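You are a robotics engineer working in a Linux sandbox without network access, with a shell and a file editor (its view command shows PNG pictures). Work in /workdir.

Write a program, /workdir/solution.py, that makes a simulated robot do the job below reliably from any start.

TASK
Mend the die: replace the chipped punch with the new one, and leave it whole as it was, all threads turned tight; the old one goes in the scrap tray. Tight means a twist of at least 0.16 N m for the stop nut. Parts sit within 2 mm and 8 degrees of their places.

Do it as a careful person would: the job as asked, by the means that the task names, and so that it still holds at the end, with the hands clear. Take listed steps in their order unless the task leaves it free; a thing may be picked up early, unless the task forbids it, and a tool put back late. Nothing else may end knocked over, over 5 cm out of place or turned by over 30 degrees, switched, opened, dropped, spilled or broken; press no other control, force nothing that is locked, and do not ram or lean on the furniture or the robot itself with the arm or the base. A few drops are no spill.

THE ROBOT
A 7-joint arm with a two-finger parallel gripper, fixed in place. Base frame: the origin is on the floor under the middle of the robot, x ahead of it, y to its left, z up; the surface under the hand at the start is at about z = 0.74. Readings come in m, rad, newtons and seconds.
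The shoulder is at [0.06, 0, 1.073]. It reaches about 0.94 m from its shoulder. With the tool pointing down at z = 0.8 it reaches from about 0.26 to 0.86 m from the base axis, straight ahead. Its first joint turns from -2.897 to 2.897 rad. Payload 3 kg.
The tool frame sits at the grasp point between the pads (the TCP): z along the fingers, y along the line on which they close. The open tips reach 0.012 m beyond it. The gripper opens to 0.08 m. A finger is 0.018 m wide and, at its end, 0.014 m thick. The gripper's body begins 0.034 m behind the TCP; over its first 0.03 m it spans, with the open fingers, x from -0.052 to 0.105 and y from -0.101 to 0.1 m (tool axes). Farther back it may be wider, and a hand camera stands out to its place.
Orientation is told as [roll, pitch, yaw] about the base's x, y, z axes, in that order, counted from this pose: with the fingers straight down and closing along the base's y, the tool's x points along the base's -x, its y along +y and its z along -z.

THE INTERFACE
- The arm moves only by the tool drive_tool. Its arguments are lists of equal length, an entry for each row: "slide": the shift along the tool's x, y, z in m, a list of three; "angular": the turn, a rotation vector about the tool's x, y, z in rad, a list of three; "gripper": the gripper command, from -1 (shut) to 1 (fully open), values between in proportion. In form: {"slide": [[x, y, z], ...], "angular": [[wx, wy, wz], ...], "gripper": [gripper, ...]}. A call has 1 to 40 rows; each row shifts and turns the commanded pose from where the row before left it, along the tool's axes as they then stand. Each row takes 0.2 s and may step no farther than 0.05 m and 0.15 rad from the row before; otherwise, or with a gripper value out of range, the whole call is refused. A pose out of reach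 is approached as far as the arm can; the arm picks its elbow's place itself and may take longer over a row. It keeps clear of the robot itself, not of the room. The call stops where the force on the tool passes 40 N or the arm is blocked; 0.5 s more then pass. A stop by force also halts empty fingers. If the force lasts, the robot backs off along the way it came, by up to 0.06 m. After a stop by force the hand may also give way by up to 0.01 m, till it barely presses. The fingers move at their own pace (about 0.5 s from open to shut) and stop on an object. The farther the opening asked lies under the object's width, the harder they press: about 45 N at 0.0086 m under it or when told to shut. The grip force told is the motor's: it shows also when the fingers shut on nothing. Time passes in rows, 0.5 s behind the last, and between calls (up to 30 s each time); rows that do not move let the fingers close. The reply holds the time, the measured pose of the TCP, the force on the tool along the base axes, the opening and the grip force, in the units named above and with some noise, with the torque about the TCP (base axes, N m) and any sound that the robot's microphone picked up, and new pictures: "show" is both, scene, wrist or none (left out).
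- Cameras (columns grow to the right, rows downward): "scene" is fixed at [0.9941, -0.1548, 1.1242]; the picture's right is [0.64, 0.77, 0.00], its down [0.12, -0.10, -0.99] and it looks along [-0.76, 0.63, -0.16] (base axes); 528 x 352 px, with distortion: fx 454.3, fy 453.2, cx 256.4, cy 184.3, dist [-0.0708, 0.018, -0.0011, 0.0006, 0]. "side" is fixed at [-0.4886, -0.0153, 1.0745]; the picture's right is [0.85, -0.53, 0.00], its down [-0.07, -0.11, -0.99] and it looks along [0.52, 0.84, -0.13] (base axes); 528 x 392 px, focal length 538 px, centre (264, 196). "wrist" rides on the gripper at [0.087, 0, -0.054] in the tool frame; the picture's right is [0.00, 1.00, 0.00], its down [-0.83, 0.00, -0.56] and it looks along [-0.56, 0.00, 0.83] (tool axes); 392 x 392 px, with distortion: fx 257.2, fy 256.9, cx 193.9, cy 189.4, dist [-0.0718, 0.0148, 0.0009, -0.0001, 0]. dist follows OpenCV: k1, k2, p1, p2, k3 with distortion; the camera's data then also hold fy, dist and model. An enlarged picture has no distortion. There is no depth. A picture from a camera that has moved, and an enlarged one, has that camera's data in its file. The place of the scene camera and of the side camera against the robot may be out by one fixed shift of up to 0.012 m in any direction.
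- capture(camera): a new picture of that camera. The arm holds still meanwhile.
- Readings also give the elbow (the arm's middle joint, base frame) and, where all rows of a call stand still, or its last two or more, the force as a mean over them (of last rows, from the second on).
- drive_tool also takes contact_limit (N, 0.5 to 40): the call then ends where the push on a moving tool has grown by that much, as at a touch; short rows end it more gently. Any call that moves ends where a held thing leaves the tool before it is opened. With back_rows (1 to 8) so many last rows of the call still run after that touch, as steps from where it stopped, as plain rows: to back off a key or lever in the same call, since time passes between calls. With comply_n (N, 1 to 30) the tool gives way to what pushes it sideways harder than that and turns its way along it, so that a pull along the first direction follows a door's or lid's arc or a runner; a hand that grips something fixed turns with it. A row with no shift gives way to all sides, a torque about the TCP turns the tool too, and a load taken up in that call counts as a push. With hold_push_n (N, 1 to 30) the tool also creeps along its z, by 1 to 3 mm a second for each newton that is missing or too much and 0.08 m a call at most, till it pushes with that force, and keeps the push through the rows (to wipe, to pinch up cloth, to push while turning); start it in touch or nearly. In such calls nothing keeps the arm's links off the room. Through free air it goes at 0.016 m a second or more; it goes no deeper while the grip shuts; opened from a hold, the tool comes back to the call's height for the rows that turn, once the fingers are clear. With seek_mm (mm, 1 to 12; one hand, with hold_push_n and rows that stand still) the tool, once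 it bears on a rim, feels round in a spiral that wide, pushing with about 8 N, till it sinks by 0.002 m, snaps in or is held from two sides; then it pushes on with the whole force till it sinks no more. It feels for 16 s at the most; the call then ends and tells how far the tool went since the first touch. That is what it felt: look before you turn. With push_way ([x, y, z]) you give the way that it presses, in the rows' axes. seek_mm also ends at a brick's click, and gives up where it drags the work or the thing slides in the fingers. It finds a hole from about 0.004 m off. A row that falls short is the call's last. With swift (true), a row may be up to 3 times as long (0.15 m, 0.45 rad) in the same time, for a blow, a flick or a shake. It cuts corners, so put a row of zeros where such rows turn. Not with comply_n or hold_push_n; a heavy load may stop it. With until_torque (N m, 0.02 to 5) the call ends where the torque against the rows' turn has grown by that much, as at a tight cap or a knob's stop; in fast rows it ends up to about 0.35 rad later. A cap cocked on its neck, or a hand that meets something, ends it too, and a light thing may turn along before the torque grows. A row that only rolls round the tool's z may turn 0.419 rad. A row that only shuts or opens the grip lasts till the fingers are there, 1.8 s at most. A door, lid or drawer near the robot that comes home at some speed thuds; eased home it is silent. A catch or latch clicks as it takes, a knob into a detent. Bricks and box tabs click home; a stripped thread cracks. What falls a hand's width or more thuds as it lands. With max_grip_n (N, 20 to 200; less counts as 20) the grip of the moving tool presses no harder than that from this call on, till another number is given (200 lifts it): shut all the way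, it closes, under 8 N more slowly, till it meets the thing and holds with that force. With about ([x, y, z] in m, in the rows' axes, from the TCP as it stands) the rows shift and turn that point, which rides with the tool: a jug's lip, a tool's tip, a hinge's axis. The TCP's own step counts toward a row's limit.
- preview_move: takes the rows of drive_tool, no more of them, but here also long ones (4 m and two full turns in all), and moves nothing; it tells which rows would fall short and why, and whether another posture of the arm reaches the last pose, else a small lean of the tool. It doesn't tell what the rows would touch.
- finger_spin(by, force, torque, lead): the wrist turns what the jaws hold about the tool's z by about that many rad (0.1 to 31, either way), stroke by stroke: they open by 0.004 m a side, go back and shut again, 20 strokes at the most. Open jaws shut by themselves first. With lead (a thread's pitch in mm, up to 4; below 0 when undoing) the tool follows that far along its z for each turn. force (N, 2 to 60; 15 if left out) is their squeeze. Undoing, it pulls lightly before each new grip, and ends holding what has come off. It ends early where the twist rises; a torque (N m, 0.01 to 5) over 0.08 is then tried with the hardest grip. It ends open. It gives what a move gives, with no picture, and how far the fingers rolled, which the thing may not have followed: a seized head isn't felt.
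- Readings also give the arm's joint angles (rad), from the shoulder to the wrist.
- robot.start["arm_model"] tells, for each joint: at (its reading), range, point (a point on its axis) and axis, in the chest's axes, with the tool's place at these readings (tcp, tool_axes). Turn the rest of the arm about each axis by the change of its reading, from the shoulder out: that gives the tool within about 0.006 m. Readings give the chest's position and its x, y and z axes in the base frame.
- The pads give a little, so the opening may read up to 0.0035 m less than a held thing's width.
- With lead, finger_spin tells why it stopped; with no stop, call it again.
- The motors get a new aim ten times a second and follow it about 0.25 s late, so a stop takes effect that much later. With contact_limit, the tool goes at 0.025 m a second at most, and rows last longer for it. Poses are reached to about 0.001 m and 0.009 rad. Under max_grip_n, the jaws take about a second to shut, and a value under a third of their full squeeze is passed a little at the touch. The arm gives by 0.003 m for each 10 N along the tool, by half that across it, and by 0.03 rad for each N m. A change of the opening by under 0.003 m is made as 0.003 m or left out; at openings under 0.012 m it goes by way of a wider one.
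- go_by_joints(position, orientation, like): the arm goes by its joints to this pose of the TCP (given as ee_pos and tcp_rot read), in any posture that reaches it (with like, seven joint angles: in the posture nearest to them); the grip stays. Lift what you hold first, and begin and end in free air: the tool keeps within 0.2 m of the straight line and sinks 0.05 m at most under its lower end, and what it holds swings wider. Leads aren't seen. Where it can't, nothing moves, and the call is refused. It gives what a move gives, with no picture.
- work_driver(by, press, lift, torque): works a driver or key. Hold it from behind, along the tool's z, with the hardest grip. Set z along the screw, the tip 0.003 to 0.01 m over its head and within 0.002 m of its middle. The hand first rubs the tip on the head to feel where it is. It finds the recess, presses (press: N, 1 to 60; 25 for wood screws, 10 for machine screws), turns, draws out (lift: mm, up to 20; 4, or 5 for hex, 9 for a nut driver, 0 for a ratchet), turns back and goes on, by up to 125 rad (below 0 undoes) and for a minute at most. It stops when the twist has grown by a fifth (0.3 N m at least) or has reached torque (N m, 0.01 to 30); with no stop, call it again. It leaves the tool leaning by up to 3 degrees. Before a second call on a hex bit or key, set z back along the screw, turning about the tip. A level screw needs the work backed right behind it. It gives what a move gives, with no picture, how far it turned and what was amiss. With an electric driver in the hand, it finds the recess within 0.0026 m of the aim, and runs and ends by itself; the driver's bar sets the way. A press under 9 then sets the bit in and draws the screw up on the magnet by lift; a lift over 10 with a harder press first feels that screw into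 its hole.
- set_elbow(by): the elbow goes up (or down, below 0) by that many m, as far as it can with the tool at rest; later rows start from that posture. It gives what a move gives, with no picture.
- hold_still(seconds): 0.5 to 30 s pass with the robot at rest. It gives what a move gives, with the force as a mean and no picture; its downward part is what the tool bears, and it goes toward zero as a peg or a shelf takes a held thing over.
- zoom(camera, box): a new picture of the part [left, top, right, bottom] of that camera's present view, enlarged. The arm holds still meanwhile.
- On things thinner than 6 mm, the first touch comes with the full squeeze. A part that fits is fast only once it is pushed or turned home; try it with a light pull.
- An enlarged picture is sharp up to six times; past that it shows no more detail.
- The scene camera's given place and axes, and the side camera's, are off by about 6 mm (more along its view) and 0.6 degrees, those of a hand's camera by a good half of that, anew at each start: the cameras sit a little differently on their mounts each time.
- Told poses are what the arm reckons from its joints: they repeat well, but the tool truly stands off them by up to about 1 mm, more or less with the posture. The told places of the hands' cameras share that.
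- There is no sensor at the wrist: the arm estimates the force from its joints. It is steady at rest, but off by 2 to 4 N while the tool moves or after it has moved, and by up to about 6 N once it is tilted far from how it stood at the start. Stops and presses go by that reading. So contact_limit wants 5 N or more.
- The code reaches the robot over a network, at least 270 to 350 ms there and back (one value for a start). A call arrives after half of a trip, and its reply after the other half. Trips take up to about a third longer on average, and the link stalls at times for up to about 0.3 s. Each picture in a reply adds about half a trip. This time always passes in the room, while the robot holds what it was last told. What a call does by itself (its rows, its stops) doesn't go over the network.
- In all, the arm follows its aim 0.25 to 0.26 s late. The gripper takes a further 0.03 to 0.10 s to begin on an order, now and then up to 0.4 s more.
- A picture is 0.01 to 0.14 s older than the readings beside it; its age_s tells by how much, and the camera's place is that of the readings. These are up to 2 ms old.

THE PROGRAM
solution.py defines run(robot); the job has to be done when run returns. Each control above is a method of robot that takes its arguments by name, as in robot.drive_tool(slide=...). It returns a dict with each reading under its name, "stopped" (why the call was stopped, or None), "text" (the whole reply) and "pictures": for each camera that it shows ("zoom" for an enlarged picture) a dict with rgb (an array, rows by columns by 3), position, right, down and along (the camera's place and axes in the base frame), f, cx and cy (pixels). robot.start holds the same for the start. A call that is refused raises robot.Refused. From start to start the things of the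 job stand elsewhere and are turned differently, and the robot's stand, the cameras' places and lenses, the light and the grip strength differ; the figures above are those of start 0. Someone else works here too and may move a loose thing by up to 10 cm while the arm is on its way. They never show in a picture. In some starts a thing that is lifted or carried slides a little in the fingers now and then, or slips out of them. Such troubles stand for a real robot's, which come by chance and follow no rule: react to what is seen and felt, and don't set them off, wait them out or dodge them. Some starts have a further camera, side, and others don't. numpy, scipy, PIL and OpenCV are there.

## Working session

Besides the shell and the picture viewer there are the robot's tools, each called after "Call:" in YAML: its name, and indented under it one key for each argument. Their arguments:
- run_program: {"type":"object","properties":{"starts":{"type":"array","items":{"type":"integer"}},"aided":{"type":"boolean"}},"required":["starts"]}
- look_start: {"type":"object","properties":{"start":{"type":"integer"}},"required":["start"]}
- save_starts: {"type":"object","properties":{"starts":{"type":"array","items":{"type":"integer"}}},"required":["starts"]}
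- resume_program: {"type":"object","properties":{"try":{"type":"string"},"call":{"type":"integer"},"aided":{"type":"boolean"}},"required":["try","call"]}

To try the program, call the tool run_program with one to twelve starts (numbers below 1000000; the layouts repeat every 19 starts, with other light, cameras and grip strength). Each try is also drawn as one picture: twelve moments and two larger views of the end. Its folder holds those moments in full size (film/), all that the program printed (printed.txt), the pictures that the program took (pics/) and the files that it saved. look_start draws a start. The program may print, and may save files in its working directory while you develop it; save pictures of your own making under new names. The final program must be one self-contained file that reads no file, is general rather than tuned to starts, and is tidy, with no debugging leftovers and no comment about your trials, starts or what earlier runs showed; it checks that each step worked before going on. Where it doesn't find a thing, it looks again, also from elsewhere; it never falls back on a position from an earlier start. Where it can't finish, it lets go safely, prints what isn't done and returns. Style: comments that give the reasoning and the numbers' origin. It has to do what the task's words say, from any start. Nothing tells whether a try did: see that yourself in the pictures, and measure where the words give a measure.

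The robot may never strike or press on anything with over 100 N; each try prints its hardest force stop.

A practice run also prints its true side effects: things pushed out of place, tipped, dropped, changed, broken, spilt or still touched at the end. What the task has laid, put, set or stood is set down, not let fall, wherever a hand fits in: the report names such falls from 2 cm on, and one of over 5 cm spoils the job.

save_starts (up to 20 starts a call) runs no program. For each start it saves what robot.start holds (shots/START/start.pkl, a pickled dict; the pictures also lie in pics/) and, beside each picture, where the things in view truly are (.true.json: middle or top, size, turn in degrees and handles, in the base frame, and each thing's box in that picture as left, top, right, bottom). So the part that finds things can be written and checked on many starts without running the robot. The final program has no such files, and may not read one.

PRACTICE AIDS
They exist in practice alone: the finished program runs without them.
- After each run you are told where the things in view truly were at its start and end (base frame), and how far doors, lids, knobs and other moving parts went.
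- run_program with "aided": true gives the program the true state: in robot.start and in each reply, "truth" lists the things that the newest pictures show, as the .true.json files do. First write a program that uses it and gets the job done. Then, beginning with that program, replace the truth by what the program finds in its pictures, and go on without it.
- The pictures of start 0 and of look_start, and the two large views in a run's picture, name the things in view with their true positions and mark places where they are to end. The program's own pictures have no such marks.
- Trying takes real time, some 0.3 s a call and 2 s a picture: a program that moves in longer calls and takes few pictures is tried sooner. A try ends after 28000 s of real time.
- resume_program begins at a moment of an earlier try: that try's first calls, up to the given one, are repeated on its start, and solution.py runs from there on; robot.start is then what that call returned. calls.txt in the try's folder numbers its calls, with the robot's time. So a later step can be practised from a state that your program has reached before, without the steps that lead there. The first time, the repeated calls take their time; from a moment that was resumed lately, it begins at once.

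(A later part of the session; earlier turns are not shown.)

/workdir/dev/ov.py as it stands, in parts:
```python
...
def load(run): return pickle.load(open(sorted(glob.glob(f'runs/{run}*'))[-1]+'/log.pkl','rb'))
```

```bash
cd /workdir && cat src/c_vision.py dev/ov.py dev/lib0.py dev/t3.py
```

```text
# ---------------------------------------------------------------- fitting shapes to pictures

class View:
    """A picture without distortion, its camera's pose, and the things known to block its sight."""

    def __init__(self, picture, mount=None, blockers=()):
        rgb = np.ascontiguousarray(picture["rgb"], np.uint8)
        self.f, self.centre = picture["f"], np.array([picture["cx"], picture["cy"]])
        if picture.get("dist") is not None:
            K = np.array([[self.f, 0, self.centre[0]], [0, self.f, self.centre[1]], [0, 0, 1]])
            lens = K.copy()
            lens[1, 1] = picture.get("fy", self.f)
            rgb = cv2.undistort(rgb, lens, np.array(picture["dist"], float), None, K)
        axes = np.column_stack([picture["right"], picture["down"], picture["along"]])
        self.told = Pose(picture["position"], Rotation.from_matrix(axes).as_matrix())
        self.camera = self.told * mount if mount else self.told
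        self.blockers = list(blockers)
        self.rgb = rgb
        self.size = np.array(rgb.shape[1::-1])
        # On a log scale an edge is as strong in shade as in light; the offset keeps grain in
        # the blacks from counting as edges.
        self.log = np.log(rgb.astype(np.float32) + 25)
        self._slopes = {}

    def project(self, points):
        q = self.camera.inverse()(points)
        return self.centre + self.f * q[..., :2] / np.maximum(q[..., 2:], 1e-3)

    def inside(self, pixels, margin=3):
        return ((pixels >= margin) & (pixels <= self.size - 1 - margin)).all(-1)

    def on_plane(self, pixels, z):
        """Where the rays through these pixels meet the level z."""
        pixels = np.atleast_2d(pixels)
        rays = np.c_[(pixels - self.centre) / self.f, np.ones(len(pixels))] @ self.camera.R.T
        return self.camera.t + rays * ((z - self.camera.t[2]) / np.minimum(rays[:, 2], -1e-3))[:, None]

    def scale(self, point):
        """Pixels per metre at that point."""
        return self.f / max(self.camera.inverse()(point)[2], 0.02)

    def blocked(self, points):
        hidden = np.zeros(len(points), bool)
        for shape, pose in self.blockers:
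            back = pose.inverse()
            hidden |= shape.hides(back(points), back(self.camera.t), skin=-0.7 * MM)
        return hidden

    def slopes(self, blur):
        """The x and y gradients of the three colours, scaled so that a step reads as its height."""
        if blur not in self._slopes:
            soft = cv2.GaussianBlur(self.log, (0, 0), blur)
            gain = np.sqrt(2 * np.pi * (blur ** 2 + 1)) / 8
            self._slopes[blur] = [cv2.Sobel(soft, -1, *d, scale=gain) for d in ((1, 0), (0, 1))]
        return self._slopes[blur]

    def contrast(self, pixels, normals, blur):
        """Edge strength across and along the given normals, at rows of pixels."""
        where = pixels.astype(np.float32)
        gx, gy = (np.concatenate([cv2.remap(g, where[i:i + 30000], None, cv2.INTER_LINEAR)
                                  for i in range(0, len(where), 30000)]) for g in self.slopes(blur))
        nx, ny = normals[..., :1].astype(np.float32), normals[..., 1:].astype(np.float32)
        return (np.sqrt(((gx * nx + gy * ny) ** 2).mean(-1)),
                np.sqrt(((gy * nx - gx * ny) ** 2).mean(-1)))

    def outline(self, shape, pose, clip=True):
        """The shape's edge points in sight: local points, pixels and normals in the picture."""
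        points, tangents = shape.edges(pose.inverse()(self.camera.t))
        pixels = self.project(pose(points))
        along = self.project(pose(points + 1e-4 * tangents)) - pixels
        normals = along[:, ::-1] * [1, -1] / (np.linalg.norm(along, axis=1, keepdims=True) + 1e-12)
        keep = self.inside(pixels) & ~self.blocked(pose(points)) if clip else slice(None)
        return points[keep], pixels[keep], normals[keep]


FAINT = 0.035  # an edge of this log contrast stands clear of the grain and the table's smudges


def edge_worth(across, along):
    """0 to 1: is there an edge that runs the expected way? Strong clutter gains nothing."""
    return across ** 2 / (across ** 2 + 6 * along ** 2 + FAINT ** 2)


def agreement(views, shape, pose):
    """Mean worth of the picture's edges where the shape should show some, to within a pixel."""
    worth = []
    for view in views:
        _, pixels, normals = view.outline(shape, pose)
        if len(pixels):
            spots = pixels[:, None] + np.array([-1, 0, 1])[None, :, None] * normals[:, None]
            worth.append(edge_worth(*view.contrast(spots, normals[:, None], 1.0)).max(1))
    worth = np.concatenate(worth) if worth else np.zeros(0)
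    return float(worth.sum() / max(len(worth), 40))


def sweep(views, shape, pose, shifts, blur=1.5, most=80):
    """Edge agreement of the shape at each of many small shifts."""
    total, count = np.zeros(len(shifts)), np.zeros(len(shifts))
    for view in views:
        points, _, normals = view.outline(shape, pose, clip=False)
        pick = np.linspace(0, len(points) - 1, min(most, len(points))).astype(int)
        world = pose(points[pick])[None] + shifts[:, None]
        pixels = view.project(world)
        seen = view.inside(pixels)
        if view.blockers:
            seen &= ~view.blocked(world.reshape(-1, 3)).reshape(seen.shape)
        total += (edge_worth(*view.contrast(pixels, normals[pick][None], blur)) * seen).sum(1)
        count += seen.sum(1)
    return total / np.maximum(count, most / 2)


def grid(*reaches, step):
    """Shifts on a lattice out to the given reach along x, y and z."""
    axes = [np.arange(-round(r / step), round(r / step) + 1) * step for r in reaches]
    return np.stack(np.meshgrid(*axes, indexing="ij"), -1).reshape(-1, 3)


def refine(views, shape, pose, slack, reach=2 * MM):
    """Pull the shape's edges onto the picture's. slack: how far (m, rad) each of the six
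    freedoms may be expected to be off, 0 for one that is known."""
    slack = np.array(slack, float)
    free = np.flatnonzero(slack)
    x = np.zeros(6)
    for shrink in (1, 1, 0.6, 0.6, 0.35, 0.35, 0.2, 0.2):
        now = pose.nudged(x)
        rows, wants, weights = [], [], []
        for view in views:
            points, pixels, normals = view.outline(shape, now)
            if len(points) < 8:
                continue
            span = max(2.0, reach * shrink * view.scale(now.t))
            offsets = np.arange(-np.ceil(span) - 1, np.ceil(span) + 1.1, 0.5)
            across, along = view.contrast(pixels[:, None] + offsets[None, :, None] * normals[:, None],
                                          normals[:, None], 1.0)
            a, b, c = across[:, :-2], across[:, 1:-1], across[:, 2:]
            worth = edge_worth(across, along)[:, 1:-1] * ((b >= a) & (b > c))
            best = (worth * b ** 0.3 * np.exp(-(offsets[1:-1] / span) ** 2)).argmax(1)
            i = np.arange(len(points))
            a, b, c = a[i, best], b[i, best], c[i, best]
            want = offsets[1:-1][best] + (0.25 * (a - c) / np.minimum(a - 2 * b + c, -1e-9)).clip(-0.5, 0.5)
            rows.append(np.column_stack([
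                ((view.project(pose.nudged(x + 1e-5 * np.eye(6)[k])(points)) - pixels) * normals).sum(1) / 1e-5
                for k in free]))
            wants.append(want)
            weights.append(worth[i, best] ** 2 / (1 + (want / (0.4 * span)) ** 2) ** 2)
        if not rows:
            break
        J, want, w = np.vstack(rows), np.concatenate(wants), np.concatenate(weights)
        # Neighbouring points err alike, so each counts as if it were 2 px uncertain.
        prior = (2 / slack[free]) ** 2
        x[free] += np.linalg.solve(J.T @ (w[:, None] * J) + np.diag(prior), J.T @ (w * want) - prior * x[free])
    return pose.nudged(x)
import pickle,glob,sys,os,time
for f in sorted(glob.glob('src/[a-d]_*.py')): exec(open(f).read())
np.set_printoptions(precision=4,suppress=True,linewidth=160)
def draw(view,items,k=2,crop=None,label=None):
    im=cv2.resize(view.rgb[:,:,::-1],None,fx=k,fy=k,interpolation=cv2.INTER_CUBIC)
    for shape,pose in items:
        _,px,_=view.outline(shape,pose)
        for u,v in px: cv2.circle(im,(int(((u+.5)*k-.5)*16),int(((v+.5)*k-.5)*16)),12,(0,0,255),-1,cv2.LINE_AA,4)
    if label: cv2.putText(im,label,(3,14),0,0.45,(0,255,255),1)
    return im
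def sheet(ims,cols,out='pics/a.png'):
    h=max(i.shape[0] for i in ims); w=max(i.shape[1] for i in ims)
    M=np.zeros((h*((len(ims)+cols-1)//cols),w*cols,3),np.uint8)
    for i,im in enumerate(ims): M[(i//cols)*h:(i//cols)*h+im.shape[0],(i%cols)*w:(i%cols)*w+im.shape[1]]=im
    cv2.imwrite(out,M)
def load(run): return pickle.load(open(sorted(glob.glob(f'runs/{run}*'))[-1]+'/log.pkl','rb'))
import numpy as np, cv2, pickle
from scipy.spatial.transform import Rotation as Rot
R0=np.diag([-1.,1,-1])
def Rz(a): return Rot.from_rotvec([0,0,a]).as_matrix()
def Ry(a): return Rot.from_rotvec([0,a,0]).as_matrix()
def down(yaw,lean=0.): return Rz(yaw)@R0@Ry(lean)
def proj(p,X):
    d=np.array(X)-p['position']
    z=d@p['along']
    return p['cx']+p['f']*(d@p['right'])/z, p['cy']+p['f']*(d@p['down'])/z
class Arm:
    def __init__(s,robot):
        s.robot=robot; s.g=min(1.,robot.start['grip_width']/0.04-1); s.take(robot.start); s.T=robot.start.get('truth'); s.log=[]
    def take(s,r):
        if 'ee_pos' in r:
            s.r=r; s.p=np.array(r['ee_pos']); s.R=Rot.from_euler('xyz',r['tcp_rot']).as_matrix()@R0
        if r.get('truth'): s.T=r['truth']
        return r
    def say(s,tag):
        r=s.r
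        print(tag,'t',r['clock'],'p',r['ee_pos'],'rot',r['tcp_rot'],'F',r['ft_force'],'M',r['torque'],'w',r['grip_width'],r['finger_force'],'stop',r['stopped'], {k:v for k,v in r.items() if k not in ('clock','ee_pos','tcp_rot','ft_force','torque','grip_width','finger_force','stopped','text','truth','pictures','elbow','joint angles','chest position','chest axes','mean force',"joints allow a turn about the tool's z of")})
    def go(s,p,R=None,step=0.04,astep=0.13,w=None,tail=1,**kw):
        if w is not None: s.g=w/0.04-1
        R=s.R if R is None else R
        p=np.array(p,float)
        hd=lambda R: np.arctan2(-R[0,1],R[1,1]); az=lambda p: np.arctan2(p[1],p[0]-0.06)
        wrap=lambda a:(a+np.pi)%(2*np.pi)-np.pi
        dy=wrap(hd(R)-hd(s.R))
        q7=s.r['joint angles'][6]+wrap(az(p)-az(s.p))-dy
        if q7>2.35: dy+=2*np.pi
        if q7<-3.93: dy-=2*np.pi
        rv=Rot.from_matrix(s.R.T@Rz(-dy)@R).as_rotvec()
        n=max(1,int(np.ceil(max(np.linalg.norm(p-s.p)/step,(abs(dy)+np.linalg.norm(rv))/astep))))
        if n>39 and abs(dy)<3 and np.linalg.norm(p-s.p)<1.5: n=39
        d=(p-s.p)/n; Rc=s.R; sl=[];an=[]
        for i in range(1,n+1):
            Rn=Rz(dy*i/n)@s.R@Rot.from_rotvec(rv*i/n).as_matrix()
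            sl.append((Rc.T@d).tolist()); an.append(Rot.from_matrix(Rc.T@Rn).as_rotvec().tolist()); Rc=Rn
        for i in range(tail): sl.append([0,0,0]); an.append([0,0,0])
        for i in range(0,len(sl),40):
            r=s.take(s.robot.drive_tool(slide=sl[i:i+40],angular=an[i:i+40],gripper=[float(s.g)]*len(sl[i:i+40]),**kw))
        return r
    def grip(s,w,n=2,**kw):
        s.g=max(-1,w/0.04-1)
        return s.take(s.robot.drive_tool(slide=[[0,0,0]]*n,angular=[[0,0,0]]*n,gripper=[float(s.g)]*n,**kw))
    def zoom(s,X,rad,cam='wrist',tag=''):
        if cam=='wrist':
            p=dict(position=s.p+s.R@[0.087,0,-0.054],right=s.R@[0,1,0],down=s.R@[-.8266,0,-.5628],along=s.R@[-.5628,0,.8266],f=257,cx=194,cy=190); W,H=392,392
        else:
            p=s.robot.start['pictures'][cam]; H,W=p['rgb'].shape[:2]
        u,v=proj(p,X); h=min(rad*p['f']/np.linalg.norm(np.array(X)-p['position']),min(W,H)/2)
        u=np.clip(u,h,W-h); v=np.clip(v,h,H-h)
        r=s.take(s.robot.zoom(camera=cam,box=[int(u-h),int(v-h),int(u+h),int(v+h)]))
        s.log.append(dict(tag=tag,pic=r['pictures']['zoom'],p=s.p,R=s.R,truth=r.get('truth'),w=s.r['grip_width']))
        return r['pictures']['zoom']
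    def cap(s,cam='wrist',tag=''):
        r=s.take(s.robot.capture(camera=cam))
        s.log.append(dict(tag=tag,pic=r['pictures'][cam],p=s.p,R=s.R,truth=r.get('truth'),w=s.r['grip_width']))
        return r['pictures'][cam]
    def save(s,name='log.pkl'): pickle.dump(s.log,open(name,'wb'))
    def true(s,name): return [t for t in s.T if t['name']==name]
exec(open('dev/ov.py').read())
def handeye(told,seen,start):
    def res(x):
        m=Pose().nudged(x[:6]); d=start.nudged(np.r_[x[6:9],0,0,x[9]]); r=[x[:3]/0.004,x[3:6]/0.007]
        for c,s in zip(told,seen):
            e=c*m*c.inverse()*s
            r+=[(e([0,0,0.1])-d([0,0,0.1]))/0.0004,turn_vector(e.R@d.R.T)/0.003]
        return np.concatenate(r)
    s=least_squares(res,np.zeros(10),x_scale=0.001); return s
for st,c,yaw in [(4,(0.6095,0.46),-90),(5,(0.6595,0.41),-90),(11,(0.6595,-0.09),-90),(7,(0.7595,0.21),-90),(12,(0.65,-0.4947),-135)]:
    told=[];seen=[];die=Pose([*c,0.74],turn_z(np.radians(yaw)))
    for e in load(f'011_start{st}'):
        if e['tag']=='calib':
            v=View(e['pic']); sh=WHOLE
            g=grid(0.008,0.008,0.006,step=0.0012); s=sweep([v],sh,die,g,most=200); p=refine([v],sh,die.shifted(g[s.argmax()]),[0.01]*3+[0.03]*3); p=refine([v],sh,p,[0.01]*3+[0.03]*3,0.001)
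            told.append(v.told); seen.append(p)
    print('start',st, 'mount nominal',Pose(e['p'],e['R']).inverse()(e['pic']['position']))
    for sel in (range(10),[0,2,5,6,8],[0,2,3,6],[0,2,6],[0,4,6,8]):
        s=handeye([told[i] for i in sel],[seen[i] for i in sel],die)
        print(np.round(s.x*1000,2))
        if len(sel)==10: r=s.fun[6:].reshape(-1,6); print('  rms mm',np.round(r[:,:3].std(0)*.4,2),'mrad',np.round(r[:,3:].std(0)*3,1))
```

```bash
cd /workdir && cat dev/e4.py dev/mont.py dev/t5.py; cat shots/0/pics/*wrist.true.json | head -c 3000; ls shots/0 shots/0/pics
```

```text
def yaw_of(R): return np.arctan2(-R[1,0],-R[0,0])
def run(robot):
    a=Arm(robot)
    sp=a.true('shank plate')[0]; c=np.array(sp['centre']); yaw=np.radians(sp['yaw'])+np.pi/2
    c=np.mean([t['centre'] for t in a.true('stop nut')],0)
    V=np.array([np.cos(yaw),np.sin(yaw),0]); U=np.array([-V[1],V[0],0]); D=down(yaw)
    def P(u,v,z): q=c+u*U+v*V; q[2]=z; return q
    def up(z,**k): a.go([a.p[0],a.p[1],z],**k)
    def unwind():
        y=(yaw_of(a.R)-yaw+np.pi*1.5)%(2*np.pi)-np.pi*1.5
        j=a.r['joint angles'][6]
        a.go(a.p,D)
    def to(q,R=D,**k):
        a.go(q,R,**k)
        if np.linalg.norm(a.p-q)>0.0004: a.go(q,R)
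    def pick(q,w,name,R=D):
        to([q[0],q[1],0.92],R,w=w); to(q+[0,0,0.045],R); a.zoom(q,0.04,tag='pre '+name); to(q,R,step=0.015); a.grip(0,max_grip_n=30); a.say('got '+name)
        a.zoom(a.p,0.04,tag='grip '+name)
        up(0.91,step=0.01); a.say('lift'); a.zoom(a.p+[0,0,-0.01],0.08 if name=='plate' else 0.035,tag='held '+name)
    def put(q,w,name,R=D,hz=0.012):
        to([q[0],q[1],0.91],R,step=0.025); to(q+[0,0,hz],R,step=0.02); a.say('above'); a.zoom(a.p+[0,0,-0.015],0.08 if name=='plate' else 0.04,tag='above '+name)
        a.go(q-[0,0,0.003],R,step=0.004,contact_limit=6); a.say('put '+name); print('  dz',a.p[2]-q[2])
        if w: a.grip(w); up(a.p[2]+0.045); a.zoom(q,0.08 if name=='plate' else 0.04,tag='left '+name); print([t for t in a.T if name in t['name']]); up(0.92)
    for k,(dy,u,v) in enumerate([(0,0,-0.05),(-0.9,0,-0.05),(0.9,0,-0.05)]):
        to(P(u,v,0.93),down(yaw+dy)); a.zoom(P(0,0,0.84),0.085,tag='calib')
    for k in range(2):
        q=P(0.052*(1-2*k),0,0.90)
        for i in range(4): a.go(q,D); print('conv',np.round((a.p-q)*1000,2),a.r['tcp_rot'],a.r['ft_force'])
        for i in range(3):
            a.take(robot.drive_tool(slide=[[0,0,0]],angular=[[0,0,0]],gripper=[1])); print('still',np.round((a.p-q)*1000,2),a.r['ft_force'])
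        for i in range(6):
            a.take(robot.drive_tool(slide=[[0.0002 if i<3 else -0.0002,0,0]],angular=[[0,0,0]],gripper=[1])); print('step',np.round((a.p-q)*1000,2),a.r['ft_force'])
    spots=[P(0.07,-0.10,0.7535),P(-0.07,-0.10,0.7535)]
    for s,spot in zip((1,-1),spots):
        to(P(s*0.052,0,0.93),w=0.042); to(P(s*0.052,0,0.8545),step=0.02)
        for i in range(4):
            a.take(robot.finger_spin(by=-31,force=15,torque=1.0,lead=-1.0)); a.say('spin')
            if a.r['grip_width']<0.031: break
        a.g=-1; up(0.91,step=0.01,max_grip_n=30); unwind(); a.say('unwound')
        a.zoom(a.p,0.035,tag='held nut')
        put(spot,0.042,'nut')
    pick(P(0,0,0.855),0.035,'plate'); put(P(0,-0.17,0.765),0.035,'plate')
    pick(P(0,0,0.827),0.044,'pad'); put(P(0,-0.10,0.749+0.004),0.046,'pad')
    pick(P(0,0,0.823),0.036,'chipped')
    t=np.array(a.true('die scrap')[0]['top']); t[2]=0.744+0.037
    put(t,0.036,'chipped')
    to(P(0,0,0.90)); a.zoom(P(0,0,0.82),0.085,tag='bare'); a.zoom(P(0,0,0.808),0.025,tag='hole')
    a.cap('scene'); q=np.array(a.true('punch')[0]['centre']); q[2]=0.777
    pick(q,0.04,'punch'); put(P(0,0,0.823),0.036,'punch',hz=0.027)
    pick(P(0,-0.10,0.753),0.046,'pad'); put(P(0,0,0.831),0.044,'pad')
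    pick(P(0,-0.17,0.765),0.035,'plate'); put(P(0,0,0.855),0.035,'plate',hz=0.029)
    for s,spot in zip((1,-1),spots):
        pick(spot,0.042,'nut'); put(P(s*0.052,0,0.8545+0.009),0,'nut')
        for i in range(4):
            a.take(robot.finger_spin(by=31,force=15,torque=0.25,lead=1.25)); a.say('spin')
            a.zoom(a.p,0.04,tag='spun'); print(a.true('stop nut'))
            if a.r['stopped']: break
        a.g=0.042/0.04-1; up(0.92); unwind()
    a.save()
import sys,glob,os
from PIL import Image,ImageDraw
def mont(fs,out,cols=4,size=392):
    rows=(len(fs)+cols-1)//cols
    M=Image.new('RGB',(size*cols,size*rows))
    for i,f in enumerate(fs):
        im=Image.open(f).convert('RGB'); im.thumbnail((size,size)); ImageDraw.Draw(im).text((2,2),os.path.basename(f)[:-4],fill=(255,255,0)); M.paste(im,((i%cols)*size,(i//cols)*size))
    M.save(out)
if __name__=='__main__':
    run=sorted(glob.glob('runs/'+sys.argv[1]+'*'))[-1]
    fs=[f for f in sorted(glob.glob(run+'/pics/*.png')) if not os.path.basename(f).startswith('000')]
    if len(sys.argv)>2 and sys.argv[2]!='all':
        sel=eval('list('+sys.argv[2]+')'); fs=[f for f in fs if int(os.path.basename(f).split('_')[0]) in sel]
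    cols=int(sys.argv[3]) if len(sys.argv)>3 else 4; size=int(sys.argv[4]) if len(sys.argv)>4 else 392
    mont(fs,'pics/a.png',cols,size); print(run,len(fs))
exec(open('dev/ov.py').read())
import json,collections
S=collections.defaultdict(list)
def samp(v,name,X,ref):
    px=v.project(np.array(X,float))
    if v.inside(px):
        c=v.rgb[int(round(px[1])),int(round(px[0]))]/ref
        h=cv2.cvtColor(np.float32(c)[None,None],cv2.COLOR_RGB2HSV)[0,0]; S[name].append(h)
def ref(v): return np.median(v.rgb.reshape(-1,3),0)
for st,c,yaw in [(4,(0.6095,0.46),-90),(5,(0.6595,0.41),-90),(11,(0.6595,-0.09),-90),(7,(0.7595,0.21),-90),(12,(0.65,-0.4947),-135)]:
    L=load(f'011_start{st}'); die=Pose([*c,0.74],turn_z(np.radians(yaw))); r=ref(View(L[0]['pic'])); print(st,r)
    for e in L:
        if e['tag']=='survey':
            v=View(e['pic']); r=ref(v)
            if v.camera.t[2]<1.05: continue
            for x in(-1,1):
                samp(v,'gold',die([x*0.052,0.008,0.114]),r); samp(v,'green',die([x*0.06,-0.032,0.018]),r); samp(v,'black',die([x*0.026,0,0.1]),r); samp(v,'table',die([x*0.05,-0.1,0]),r)
            for t in e['truth']:
                if t['name']=='die scrap': samp(v,'tray',t['top'],r)
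                if t['name']=='punch stand': samp(v,'stand',np.array(t['centre'])+[0,0,0.011],r)
                if t['name']=='die leaflet': samp(v,'card',np.array(t['centre']),r)
for e in load('008'):
    v=View(e['pic']); r=np.array([125,130,137.])
    if e['tag'] in('pre pad','left pad'): samp(v,'pad',e['p']-[0,0,0.045],r)
    if e['tag'] in('pre chipped','left chipped'): samp(v,'old',e['p']-[0,0,0.045],r)
    if e['tag'] in('pre punch','left punch'): samp(v,'new',e['p']-[0,0,0.045],r)
for k,a in S.items(): print(k,len(a),*[np.round(np.percentile(np.array(a)[:,i],[5,25,50,75,95]),2) for i in range(3)])
print([tuple(ref(View(pickle.load(open(f'shots/{s}/start.pkl','rb'))['pictures']['scene'])).astype(int).tolist()) for s in range(19)])
{"time_s": 0.0, "things": [{"name": "die ring", "centre": [-0.01, 0.76, 0.769], "size": [0.036, 0.036, 0.022], "yaw": 0.0, "tilt": 0, "foot_top_z": [0.758, 0.78]}, {"name": "die spring", "centre": [-0.062, 0.76, 0.778], "size": [0.025, 0.025, 0.04], "yaw": 0.0, "tilt": 0, "foot_top_z": [0.758, 0.798]}, {"name": "die spring", "centre": [0.042, 0.759, 0.778], "size": [0.025, 0.025, 0.04], "yaw": 0.0, "tilt": 0, "foot_top_z": [0.758, 0.798], "box": [393, 213, 403, 230]}, {"name": "punch plate", "centre": [-0.01, 0.76, 0.803], "size": [0.136, 0.04, 0.01], "yaw": 0.0, "tilt": 0, "foot_top_z": [0.798, 0.808]}, {"name": "punch", "centre": [0.135, 0.714, 0.758], "size": [0.026, 0.025, 0.036], "yaw": -125.0, "tilt": 0, "foot_top_z": [0.74, 0.776], "box": [355, 241, 372, 259]}, {"name": "backing pad", "centre": [-0.01, 0.76, 0.824], "size": [0.034, 0.034, 0.012], "yaw": 0.0, "tilt": 0, "foot_top_z": [0.818, 0.83]}, {"name": "shank plate", "centre": [-0.01, 0.76, 0.847], "size": [0.136, 0.04, 0.034], "yaw": 0.0, "tilt": 0, "foot_top_z": [0.83, 0.863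]}, {"name": "stop nut", "centre": [-0.062, 0.76, 0.847], "size": [0.028, 0.028, 0.013], "yaw": 0.0, "tilt": 0, "foot_top_z": [0.841, 0.854]}, {"name": "stop nut", "centre": [0.042, 0.759, 0.847], "size": [0.028, 0.028, 0.013], "yaw": 0.0, "tilt": 0, "foot_top_z": [0.841, 0.854]}, {"name": "chipped punch", "centre": [-0.01, 0.76, 0.804], "size": [0.026, 0.025, 0.036], "yaw": 0.0, "tilt": 0, "foot_top_z": [0.786, 0.822]}, {"name": "die scrap", "top": [0.325, 0.779, 0.744], "size": [0.104, 0.084], "yaw": 0.0}]}shots/0:
pics
start.pkl

shots/0/pics:
000_scene.json
000_scene.png
000_scene.true.json
000_side.json
000_side.png
000_side.true.json
000_wrist.json
000_wrist.png
000_wrist.true.json
```

```bash
cd /workdir && cat summ.py; python summ.py | cut -c1-260; cat dev/e6.py dev/e7.py; ls runs/008_start1 runs/008_start1/film
```

```text
import pickle,json,glob
for s in range(19):
    d=pickle.load(open(f'shots/{s}/start.pkl','rb'))
    t={}
    for c in ['scene','side','wrist']:
        for x in json.load(open(f'shots/{s}/pics/000_{c}.true.json'))['things']:
            t[(x['name'],tuple(x.get('centre',x.get('top'))))]=x
    P=d['pictures']
    print('==',s,d['ee_pos'],d['tcp_rot'],d['joint angles'], d['chest position'], P['scene']['position'], P['side']['position'] if 'side' in P else None)
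    for x in t.values():
        if x['name'] in('punch','die scrap','shank plate'):
            print('   ',x['name'],x.get('centre',x.get('top')),x['size'],x['yaw'],x.get('tilt'),x.get('foot_top_z'))
    print('   ',len(t), [x['centre'] for x in t.values() if x['name']=='stop nut'])
== 0 [-0.2056, 0.3388, 1.0971] [0.0, -0.002, 0.0] [1.108, -0.707, 0.956, 2.36, 0.583, 1.292, 1.751] [-0.0001, 0.0002, 1.0729] [ 0.9941 -0.1548  1.1242] [-0.4886 -0.0153  1.0745]
    punch [0.135, 0.714, 0.758] [0.026, 0.025, 0.036] -125.0 0 [0.74, 0.776]
    shank plate [-0.01, 0.76, 0.847] [0.136, 0.04, 0.034] 0.0 0 [0.83, 0.863]
    die scrap [0.325, 0.779, 0.744] [0.104, 0.084] 0.0 None None
    11 [[-0.062, 0.76, 0.847], [0.042, 0.759, 0.847]]
== 1 [0.286, 0.4811, 1.1304] [0.0, 0.0, 0.0] [1.131, -0.086, 0.0, 2.014, 0.0, 1.213, 1.133] [0.0001, 0.0001, 1.0728] [ 0.1804 -0.2362  1.6621] [ 0.3288 -0.6943  1.1267]
    punch [0.752, 0.316, 0.758] [0.026, 0.025, 0.036] 132.0 0 [0.74, 0.776]
    shank plate [0.66, 0.21, 0.847] [0.136, 0.04, 0.034] -90.0 0 [0.83, 0.863]
    die scrap [0.679, -0.125, 0.744] [0.104, 0.084] -90.0 None None
    11 [[0.659, 0.262, 0.847], [0.66, 0.158, 0.847]]
== 2 [0.4061, 0.382, 1.0562] [0.002, -0.003, -0.005] [0.826, -0.082, 0.01, 2.206, -0.002, 1.014, 0.841] [0.0, -0.0001, 1.073] [ 0.2578 -0.2761  1.3896] [0.1173 0.8991 1.132 ]
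    punch [0.788, 0.329, 0.758] [0.026, 0.025, 0.036] -145.0 0 [0.74, 0.776]
    shank plate [0.66, 0.41, 0.847] [0.136, 0.04, 0.034] -90.0 0 [0.83, 0.863]
    die scrap [0.679, 0.075, 0.744] [0.104, 0.084] -90.0 None None
    11 [[0.659, 0.462, 0.847], [0.659, 0.358, 0.847]]
== 3 [0.1607, -0.3997, 1.085] [0.0, 0.0, 0.0] [-1.295, -0.426, -0.026, 2.473, -0.012, 1.094, -1.314] [0.0001, 0.0001, 1.073] [0.417  0.2645 1.3643] [-0.2423 -0.6436  1.1273]
    punch [0.491, -0.442, 0.758] [0.026, 0.025, 0.036] 7.0 0 [0.74, 0.776]
    shank plate [0.65, -0.353, 0.847] [0.136, 0.04, 0.034] -135.0 0 [0.83, 0.863]
    die scrap [0.427, -0.604, 0.744] [0.104, 0.084] -135.0 None None
    11 [[0.687, -0.316, 0.847], [0.613, -0.39, 0.847]]
== 4 [0.5042, 0.2271, 1.1409] [0.0, 0.0, 0.0] [0.469, -0.19, 0.003, 2.103, 0.0, 1.229, 0.473] [-0.0, 0.0, 1.073] [-0.0487 -0.4063  1.5921] [0.0796 0.9456 1.2767]
    punch [0.724, 0.26, 0.751] [0.026, 0.025, 0.036] -76.0 77 [0.73, 0.773]
    shank plate [0.61, 0.46, 0.847] [0.136, 0.04, 0.034] -90.0 0 [0.83, 0.863]
    die scrap [0.629, 0.125, 0.744] [0.104, 0.084] -90.0 None None
    13 [[0.609, 0.512, 0.847], [0.609, 0.408, 0.847]]
== 5 [0.4095, 0.0136, 1.0508] [0.0, 0.0, 0.0] [0.033, -0.604, 0.007, 2.702, 0.003, 1.042, 0.035] [0.0001, 0.0, 1.0732] [-0.0963 -0.6331  1.126 ] [0.2049 0.9404 1.0719]
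    punch [0.711, 0.365, 0.758] [0.026, 0.025, 0.036] -63.0 0 [0.74, 0.776]
    shank plate [0.659, 0.41, 0.847] [0.136, 0.04, 0.034] -90.0 0 [0.83, 0.863]
    die scrap [0.641, 0.242, 0.744] [0.104, 0.084] -14.0 None None
    12 [[0.659, 0.462, 0.847], [0.659, 0.358, 0.847]]
== 6 [0.1658, 0.4584, 1.0859] [0.002, 0.0, -0.002] [1.337, -0.243, 0.005, 2.299, 0.002, 1.082, 1.344] [-0.0001, 0.0001, 1.073] [ 0.5272 -0.46    1.6896] [ 0.778  -1.0432  1.2835]
    punch [0.648, 0.47, 0.758] [0.026, 0.025, 0.036] -62.0 0 [0.74, 0.776]
    shank plate [0.459, 0.615, 0.847] [0.136, 0.04, 0.034] -45.0 0 [0.83, 0.863]
    die scrap [0.71, 0.392, 0.744] [0.104, 0.084] -45.0 None None
    11 [[0.423, 0.652, 0.847], [0.496, 0.578, 0.847]]
== 7 [0.3924, 0.1222, 1.1085] [0.0, -0.002, 0.0] [0.326, -0.641, 0.023, 2.576, 0.014, 1.203, 0.339] [0.0, 0.0, 1.0732] [ 0.2808 -0.3441  1.4391] [0.1285 0.6858 1.1924]
    punch [0.86, 0.252, 0.758] [0.026, 0.025, 0.036] 110.0 0 [0.74, 0.776]
    shank plate [0.76, 0.21, 0.847] [0.136, 0.04, 0.034] -90.0 0 [0.83, 0.863]
    die scrap [0.735, 0.039, 0.744] [0.104, 0.084] -39.0 None None
    11 [[0.76, 0.262, 0.847], [0.76, 0.158, 0.847]]
== 8 [0.2544, 0.4344, 1.0372] [0.0, 0.0, 0.002] [1.131, -0.175, 0.017, 2.36, 0.003, 0.955, 1.145] [0.0001, 0.0001, 1.073] [0.2047 0.5999 1.5798] [ 0.1203 -0.6018  1.1082]
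    punch [0.732, 0.353, 0.758] [0.026, 0.025, 0.036] -97.0 0 [0.74, 0.776]
    shank plate [0.66, 0.21, 0.847] [0.136, 0.04, 0.034] -90.0 0 [0.83, 0.863]
    die scrap [0.679, -0.125, 0.744] [0.104, 0.084] -90.0 None None
    11 [[0.659, 0.262, 0.847], [0.66, 0.158, 0.847]]
== 9 [0.4719, 0.1134, 1.0518] [0.0, 0.0, 0.0] [0.271, -0.342, -0.002, 2.487, 0.0, 0.995, 0.269] [-0.0001, 0.0001, 1.0732] [0.3735 0.6777 1.4547] [-0.157  -0.5581  1.1583]
    punch [0.654, 0.196, 0.758] [0.026, 0.025, 0.036] 157.0 0 [0.74, 0.776]
    shank plate [0.76, 0.31, 0.847] [0.136, 0.04, 0.034] -90.0 0 [0.83, 0.863]
    die scrap [0.779, -0.025, 0.744] [0.104, 0.084] -90.0 None None
    11 [[0.76, 0.362, 0.847], [0.76, 0.258, 0.847]]
== 10 [0.2389, 0.4995, 1.1171] [0.0, 0.0, 0.0] [1.208, -0.082, 0.017, 2.046, 0.002, 1.178, 1.225] [-0.0001, -0.0001, 1.0731] [ 0.0682 -0.4731  1.0753] [0.0193 0.9132 1.0759]
    punch [0.707, 0.357, 0.758] [0.026, 0.025, 0.036] 60.0 0 [0.74, 0.776]
    shank plate [0.609, 0.36, 0.847] [0.136, 0.04, 0.034] -90.0 0 [0.83, 0.863]
    die scrap [0.629, 0.025, 0.744] [0.104, 0.084] -90.0 None None
    11 [[0.609, 0.412, 0.847], [0.609, 0.308, 0.847]]
== 11 [0.4553, 0.3072, 1.0673] [0.0, 0.0, 0.0] [0.641, -0.134, 0.019, 2.236, 0.003, 1.04, 0.658] [0.0001, 0.0, 1.0731] [ 0.3044 -0.1022  1.7715] [ 0.2902 -0.8897  1.0897]
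    punch [0.685, 0.013, 0.758] [0.026, 0.025, 0.036] 103.0 0 [0.74, 0.776]
    shank plate [0.66, -0.09, 0.847] [0.136, 0.04, 0.034] -90.0 0 [0.83, 0.863]
    die scrap [0.679, -0.425, 0.744] [0.104, 0.084] -90.0 None None
    11 [[0.66, -0.038, 0.847], [0.66, -0.142, 0.847]]
== 12 [0.1084, -0.4908, 1.0884] [0.0, 0.0, 0.0] [-1.405, -0.176, -0.065, 2.224, -0.012, 1.093, -1.463] [-0.0002, 0.0, 1.0729] [0.6399 0.0518 1.5886] [-0.6493 -0.6262  1.303 ]
    punch [0.551, -0.507, 0.758] [0.026, 0.025, 0.036] 6.0 0 [0.74, 0.776]
    shank plate [0.65, -0.495, 0.847] [0.136, 0.04, 0.034] -135.0 0 [0.83, 0.863]
    die scrap [0.427, -0.746, 0.744] [0.104, 0.084] -135.0 None None
    11 [[0.687, -0.458, 0.847], [0.613, -0.531, 0.847]]
== 13 [0.4038, 0.3334, 1.0844] [0.0, 0.0, 0.0] [0.747, -0.215, 0.023, 2.276, 0.005, 1.082, 0.766] [0.0001, 0.0001, 1.073] [0.205  0.2181 2.0387] [ 0.187  -0.9849  1.3756]
    punch [0.748, 0.253, 0.758] [0.026, 0.025, 0.036] -1.0 0 [0.74, 0.776]
    shank plate [0.66, 0.11, 0.847] [0.136, 0.04, 0.034] -90.0 0 [0.83, 0.863]
    die scrap [0.679, -0.225, 0.744] [0.104, 0.084] -90.0 None None
    11 [[0.66, 0.162, 0.847], [0.66, 0.058, 0.847]]
== 14 [0.3614, 0.3976, 1.1227] [0.0, 0.0, -0.002] [0.904, -0.182, 0.016, 2.142, 0.003, 1.182, 0.922] [-0.0, 0.0001, 1.0732] [ 0.2785 -0.6041  1.4341] [-0.1353 -1.3757  1.1955]
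    punch [0.698, 0.193, 0.758] [0.026, 0.025, 0.036] -56.0 0 [0.74, 0.776]
    shank plate [0.76, 0.11, 0.847] [0.136, 0.04, 0.034] -90.0 0 [0.83, 0.863]
    die scrap [0.779, -0.225, 0.744] [0.104, 0.084] -90.0 None None
    10 [[0.76, 0.162, 0.847], [0.76, 0.058, 0.847]]
== 15 [0.1024, 0.5299, 1.0427] [0.005, 0.003, -0.002] [1.477, -0.019, 0.014, 2.171, 0.003, 0.986, 1.489] [0.0001, 0.0, 1.073] [ 0.3904 -0.6139  1.1158] [-0.4656  0.559   1.0673]
    punch [0.5, 0.516, 0.758] [0.026, 0.025, 0.036] -155.0 0 [0.74, 0.776]
    shank plate [0.389, 0.686, 0.847] [0.136, 0.04, 0.034] -45.0 0 [0.83, 0.863]
    die scrap [0.64, 0.463, 0.744] [0.104, 0.084] -45.0 None None
    11 [[0.352, 0.722, 0.847], [0.425, 0.649, 0.847]]
== 16 [0.4591, 0.068, 1.1319] [0.0, -0.002, 0.001] [0.134, -0.48, 0.03, 2.396, 0.014, 1.223, 0.155] [-0.0001, 0.0001, 1.073] [0.2738 0.5615 1.542 ] [ 0.1019 -0.8018  1.1383]
    punch [0.856, 0.149, 0.758] [0.026, 0.025, 0.036] 103.0 0 [0.74, 0.776]
    shank plate [0.76, 0.31, 0.847] [0.136, 0.04, 0.034] -90.0 0 [0.83, 0.863]
    die scrap [0.779, -0.025, 0.744] [0.104, 0.084] -90.0 None None
    11 [[0.76, 0.362, 0.847], [0.76, 0.258, 0.847]]
== 17 [0.4154, 0.0278, 1.051] [0.0, 0.0, 0.002] [0.073, -0.579, 0.003, 2.684, 0.002, 1.037, 0.073] [0.0002, -0.0, 1.0732] [ 0.2827 -0.3587  1.4196] [0.0417 0.7606 1.1859]
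    punch [0.841, 0.272, 0.758] [0.026, 0.025, 0.036] 65.0 0 [0.74, 0.776]
    shank plate [0.759, 0.31, 0.847] [0.136, 0.04, 0.034] -90.0 0 [0.83, 0.863]
    die scrap [0.78, -0.025, 0.744] [0.104, 0.084] -90.0 None None
    11 [[0.759, 0.362, 0.847], [0.759, 0.258, 0.847]]
== 18 [0.3066, 0.4099, 1.0445] [0.002, 0.0, 0.002] [1.016, -0.175, 0.012, 2.342, 0.003, 0.974, 1.026] [-0.0001, 0.0, 1.073] [ 0.2772 -0.476   1.3577] [0.1024 0.9091 1.1422]
    punch [0.75, 0.336, 0.758] [0.026, 0.025, 0.036] 156.0 0 [0.74, 0.776]
    shank plate [0.66, 0.31, 0.847] [0.136, 0.04, 0.034] -90.0 0 [0.83, 0.863]
    die scrap [0.679, -0.025, 0.744] [0.104, 0.084] -90.0 None None
    11 [[0.659, 0.362, 0.847], [0.659, 0.258, 0.847]]
def run(robot):
    a=Arm(robot)
    if not a.true('shank plate'): a.cap('scene')
    sp=a.true('shank plate')[0]; yaw=np.radians(sp['yaw'])+np.pi/2; c=np.array(sp['centre'])
    V=np.array([np.cos(yaw),np.sin(yaw),0]); U=np.array([V[1],-V[0],0])
    def P(u,v,z): q=c+u*U+v*V; q[2]=z; return q
    def full(tag):
        r=a.take(robot.zoom(camera='wrist',box=[0,0,392,392])); a.log.append(dict(tag=tag,pic=r['pictures']['zoom'],p=a.p,R=a.R,truth=r.get('truth'),w=a.r['grip_width']))
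    def chk(tag):
        if a.r['stopped'] or any('reach' in k for k in a.r): a.say(tag)
    rad=np.arctan2(c[1],c[0]-0.06)
    a.go(P(0,-0.13,1.05),down(yaw)); chk('s0'); full('survey'); a.cap(tag='raw')
    a.go(P(0.22,-0.13,1.05),down(yaw)); chk('s1'); full('survey')
    a.go(P(0,-0.25,1.05),down(yaw,0.3)); chk('s1'); full('survey')
    for dy,ln,z in [(-1.2,0,0.92),(-0.6,0,0.92),(0,0,0.92),(0,0.3,0.95),(0,-0.4,0.90),(0.8,0,0.92),(1.6,0,0.92),(2.4,0,0.92),(3.1,0,0.92),(3.1,-0.4,0.95)]:
        R=down(rad+dy,ln); q=P(0,0,z)
        if ln: q=P(0,0,0.84)-R@[-0.56,0,0.83]*0.17-R@[0.087,0,-0.054]
        a.go(q,R); chk('c'); a.zoom(P(0,0,0.82),0.1,tag='calib')
        if dy in (0,1.6): a.zoom(P(0.052,0,0.85),0.025,tag='nut')
    for u in (-0.08,0.14):
        a.go(P(u,0.0,1.03),down(rad+3.1,-0.45)); chk('s2'); full('survey')
    for t in a.true('punch'): a.zoom(t['centre'],0.04,tag='punch')
    a.save()
def run(robot):
    a=Arm(robot)
    def show(t): print(t,a.r['ee_pos'],a.r['tcp_rot'],a.r['joint angles'],a.r['elbow'],a.r['stopped'],[v for k,v in a.r.items() if 'reach' in k])
    def prev(tag,pts):
        p,R=a.p,a.R; sl=[];an=[]
        for q,dy in pts:
            sl.append((R.T@(np.array(q)-p)).tolist()); an.append([0,0,-dy]); p=np.array(q); R=Rz(dy)@R
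        r=robot.preview_move(slide=sl,angular=an,gripper=[1]*len(sl)); print(tag,r['text'])
    az0=np.arctan2(a.p[1],a.p[0]-0.06)
    for rad in (0.35,0.45):
        for z in (1.1,1.25):
            azs=np.arange(az0,2*np.pi+1.6,0.3)
            prev(f'round {rad} {z}',[([0.06+rad*np.cos(t),rad*np.sin(t),z],0.3 if i else 1.5) for i,t in enumerate(azs[:17])])
    for z in (1.3,1.45):
        prev(f'over {z}',[([a.p[0],a.p[1],z],1.0),([0.0,0.4,z],0.5),([0.0,0.6,1.05],0)])
    for t in (2.8,3.14,3.6,4.0):
        p=[0.06+0.42*np.cos(t),0.42*np.sin(t),1.15]
        a.go(p,down(t-0.7)); show('go'); 
    a.cap('scene'); a.cap('wrist')
    for t in (-1.5,0,1.6):
        p=[0.06+0.45*np.cos(t),0.45*np.sin(t),1.15]
        try:
            r=a.take(robot.go_by_joints(position=p,orientation=[0,0,t],like=[t,-0.3,0,2.2,0,1.2,0])); show('gbj')
        except robot.Refused as e: print('refused',e)
    a.cap('scene'); a.cap('wrist')
runs/008_start1:
calls.txt
film
film.png
log.pkl
pics
printed.txt
solution.py

runs/008_start1/film:
00_0s.png
01_19s.png
02_30s.png
03_46s.png
04_254s.png
05_347s.png
06_494s.png
07_579s.png
08_645s.png
09_792s.png
10_899s.png
11_1109s.png
```

View /workdir/start0/pics/000_scene.png

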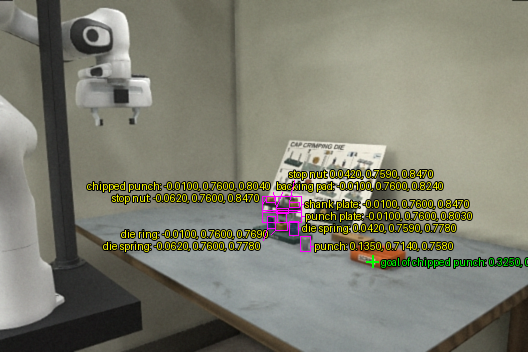

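```bash
cd /workdir && python - <<'E'
import pickle,numpy as np,cv2
ims=[]
for s in range(19):
    st=pickle.load(open(f'shots/{s}/start.pkl','rb'))
    im=st['pictures']['scene']['rgb'][:,:,::-1]
    im=cv2.resize(im,(396,264)); cv2.putText(im,str(s),(3,16),0,0.6,(0,255,255),2); ims.append(im)
ims.append(np.zeros_like(ims[0]))
cv2.imwrite('pics/a.png',np.vstack([np.hstack(ims[i*4:i*4+4]) for i in range(5)]))
E
```

```text
(no output)
```

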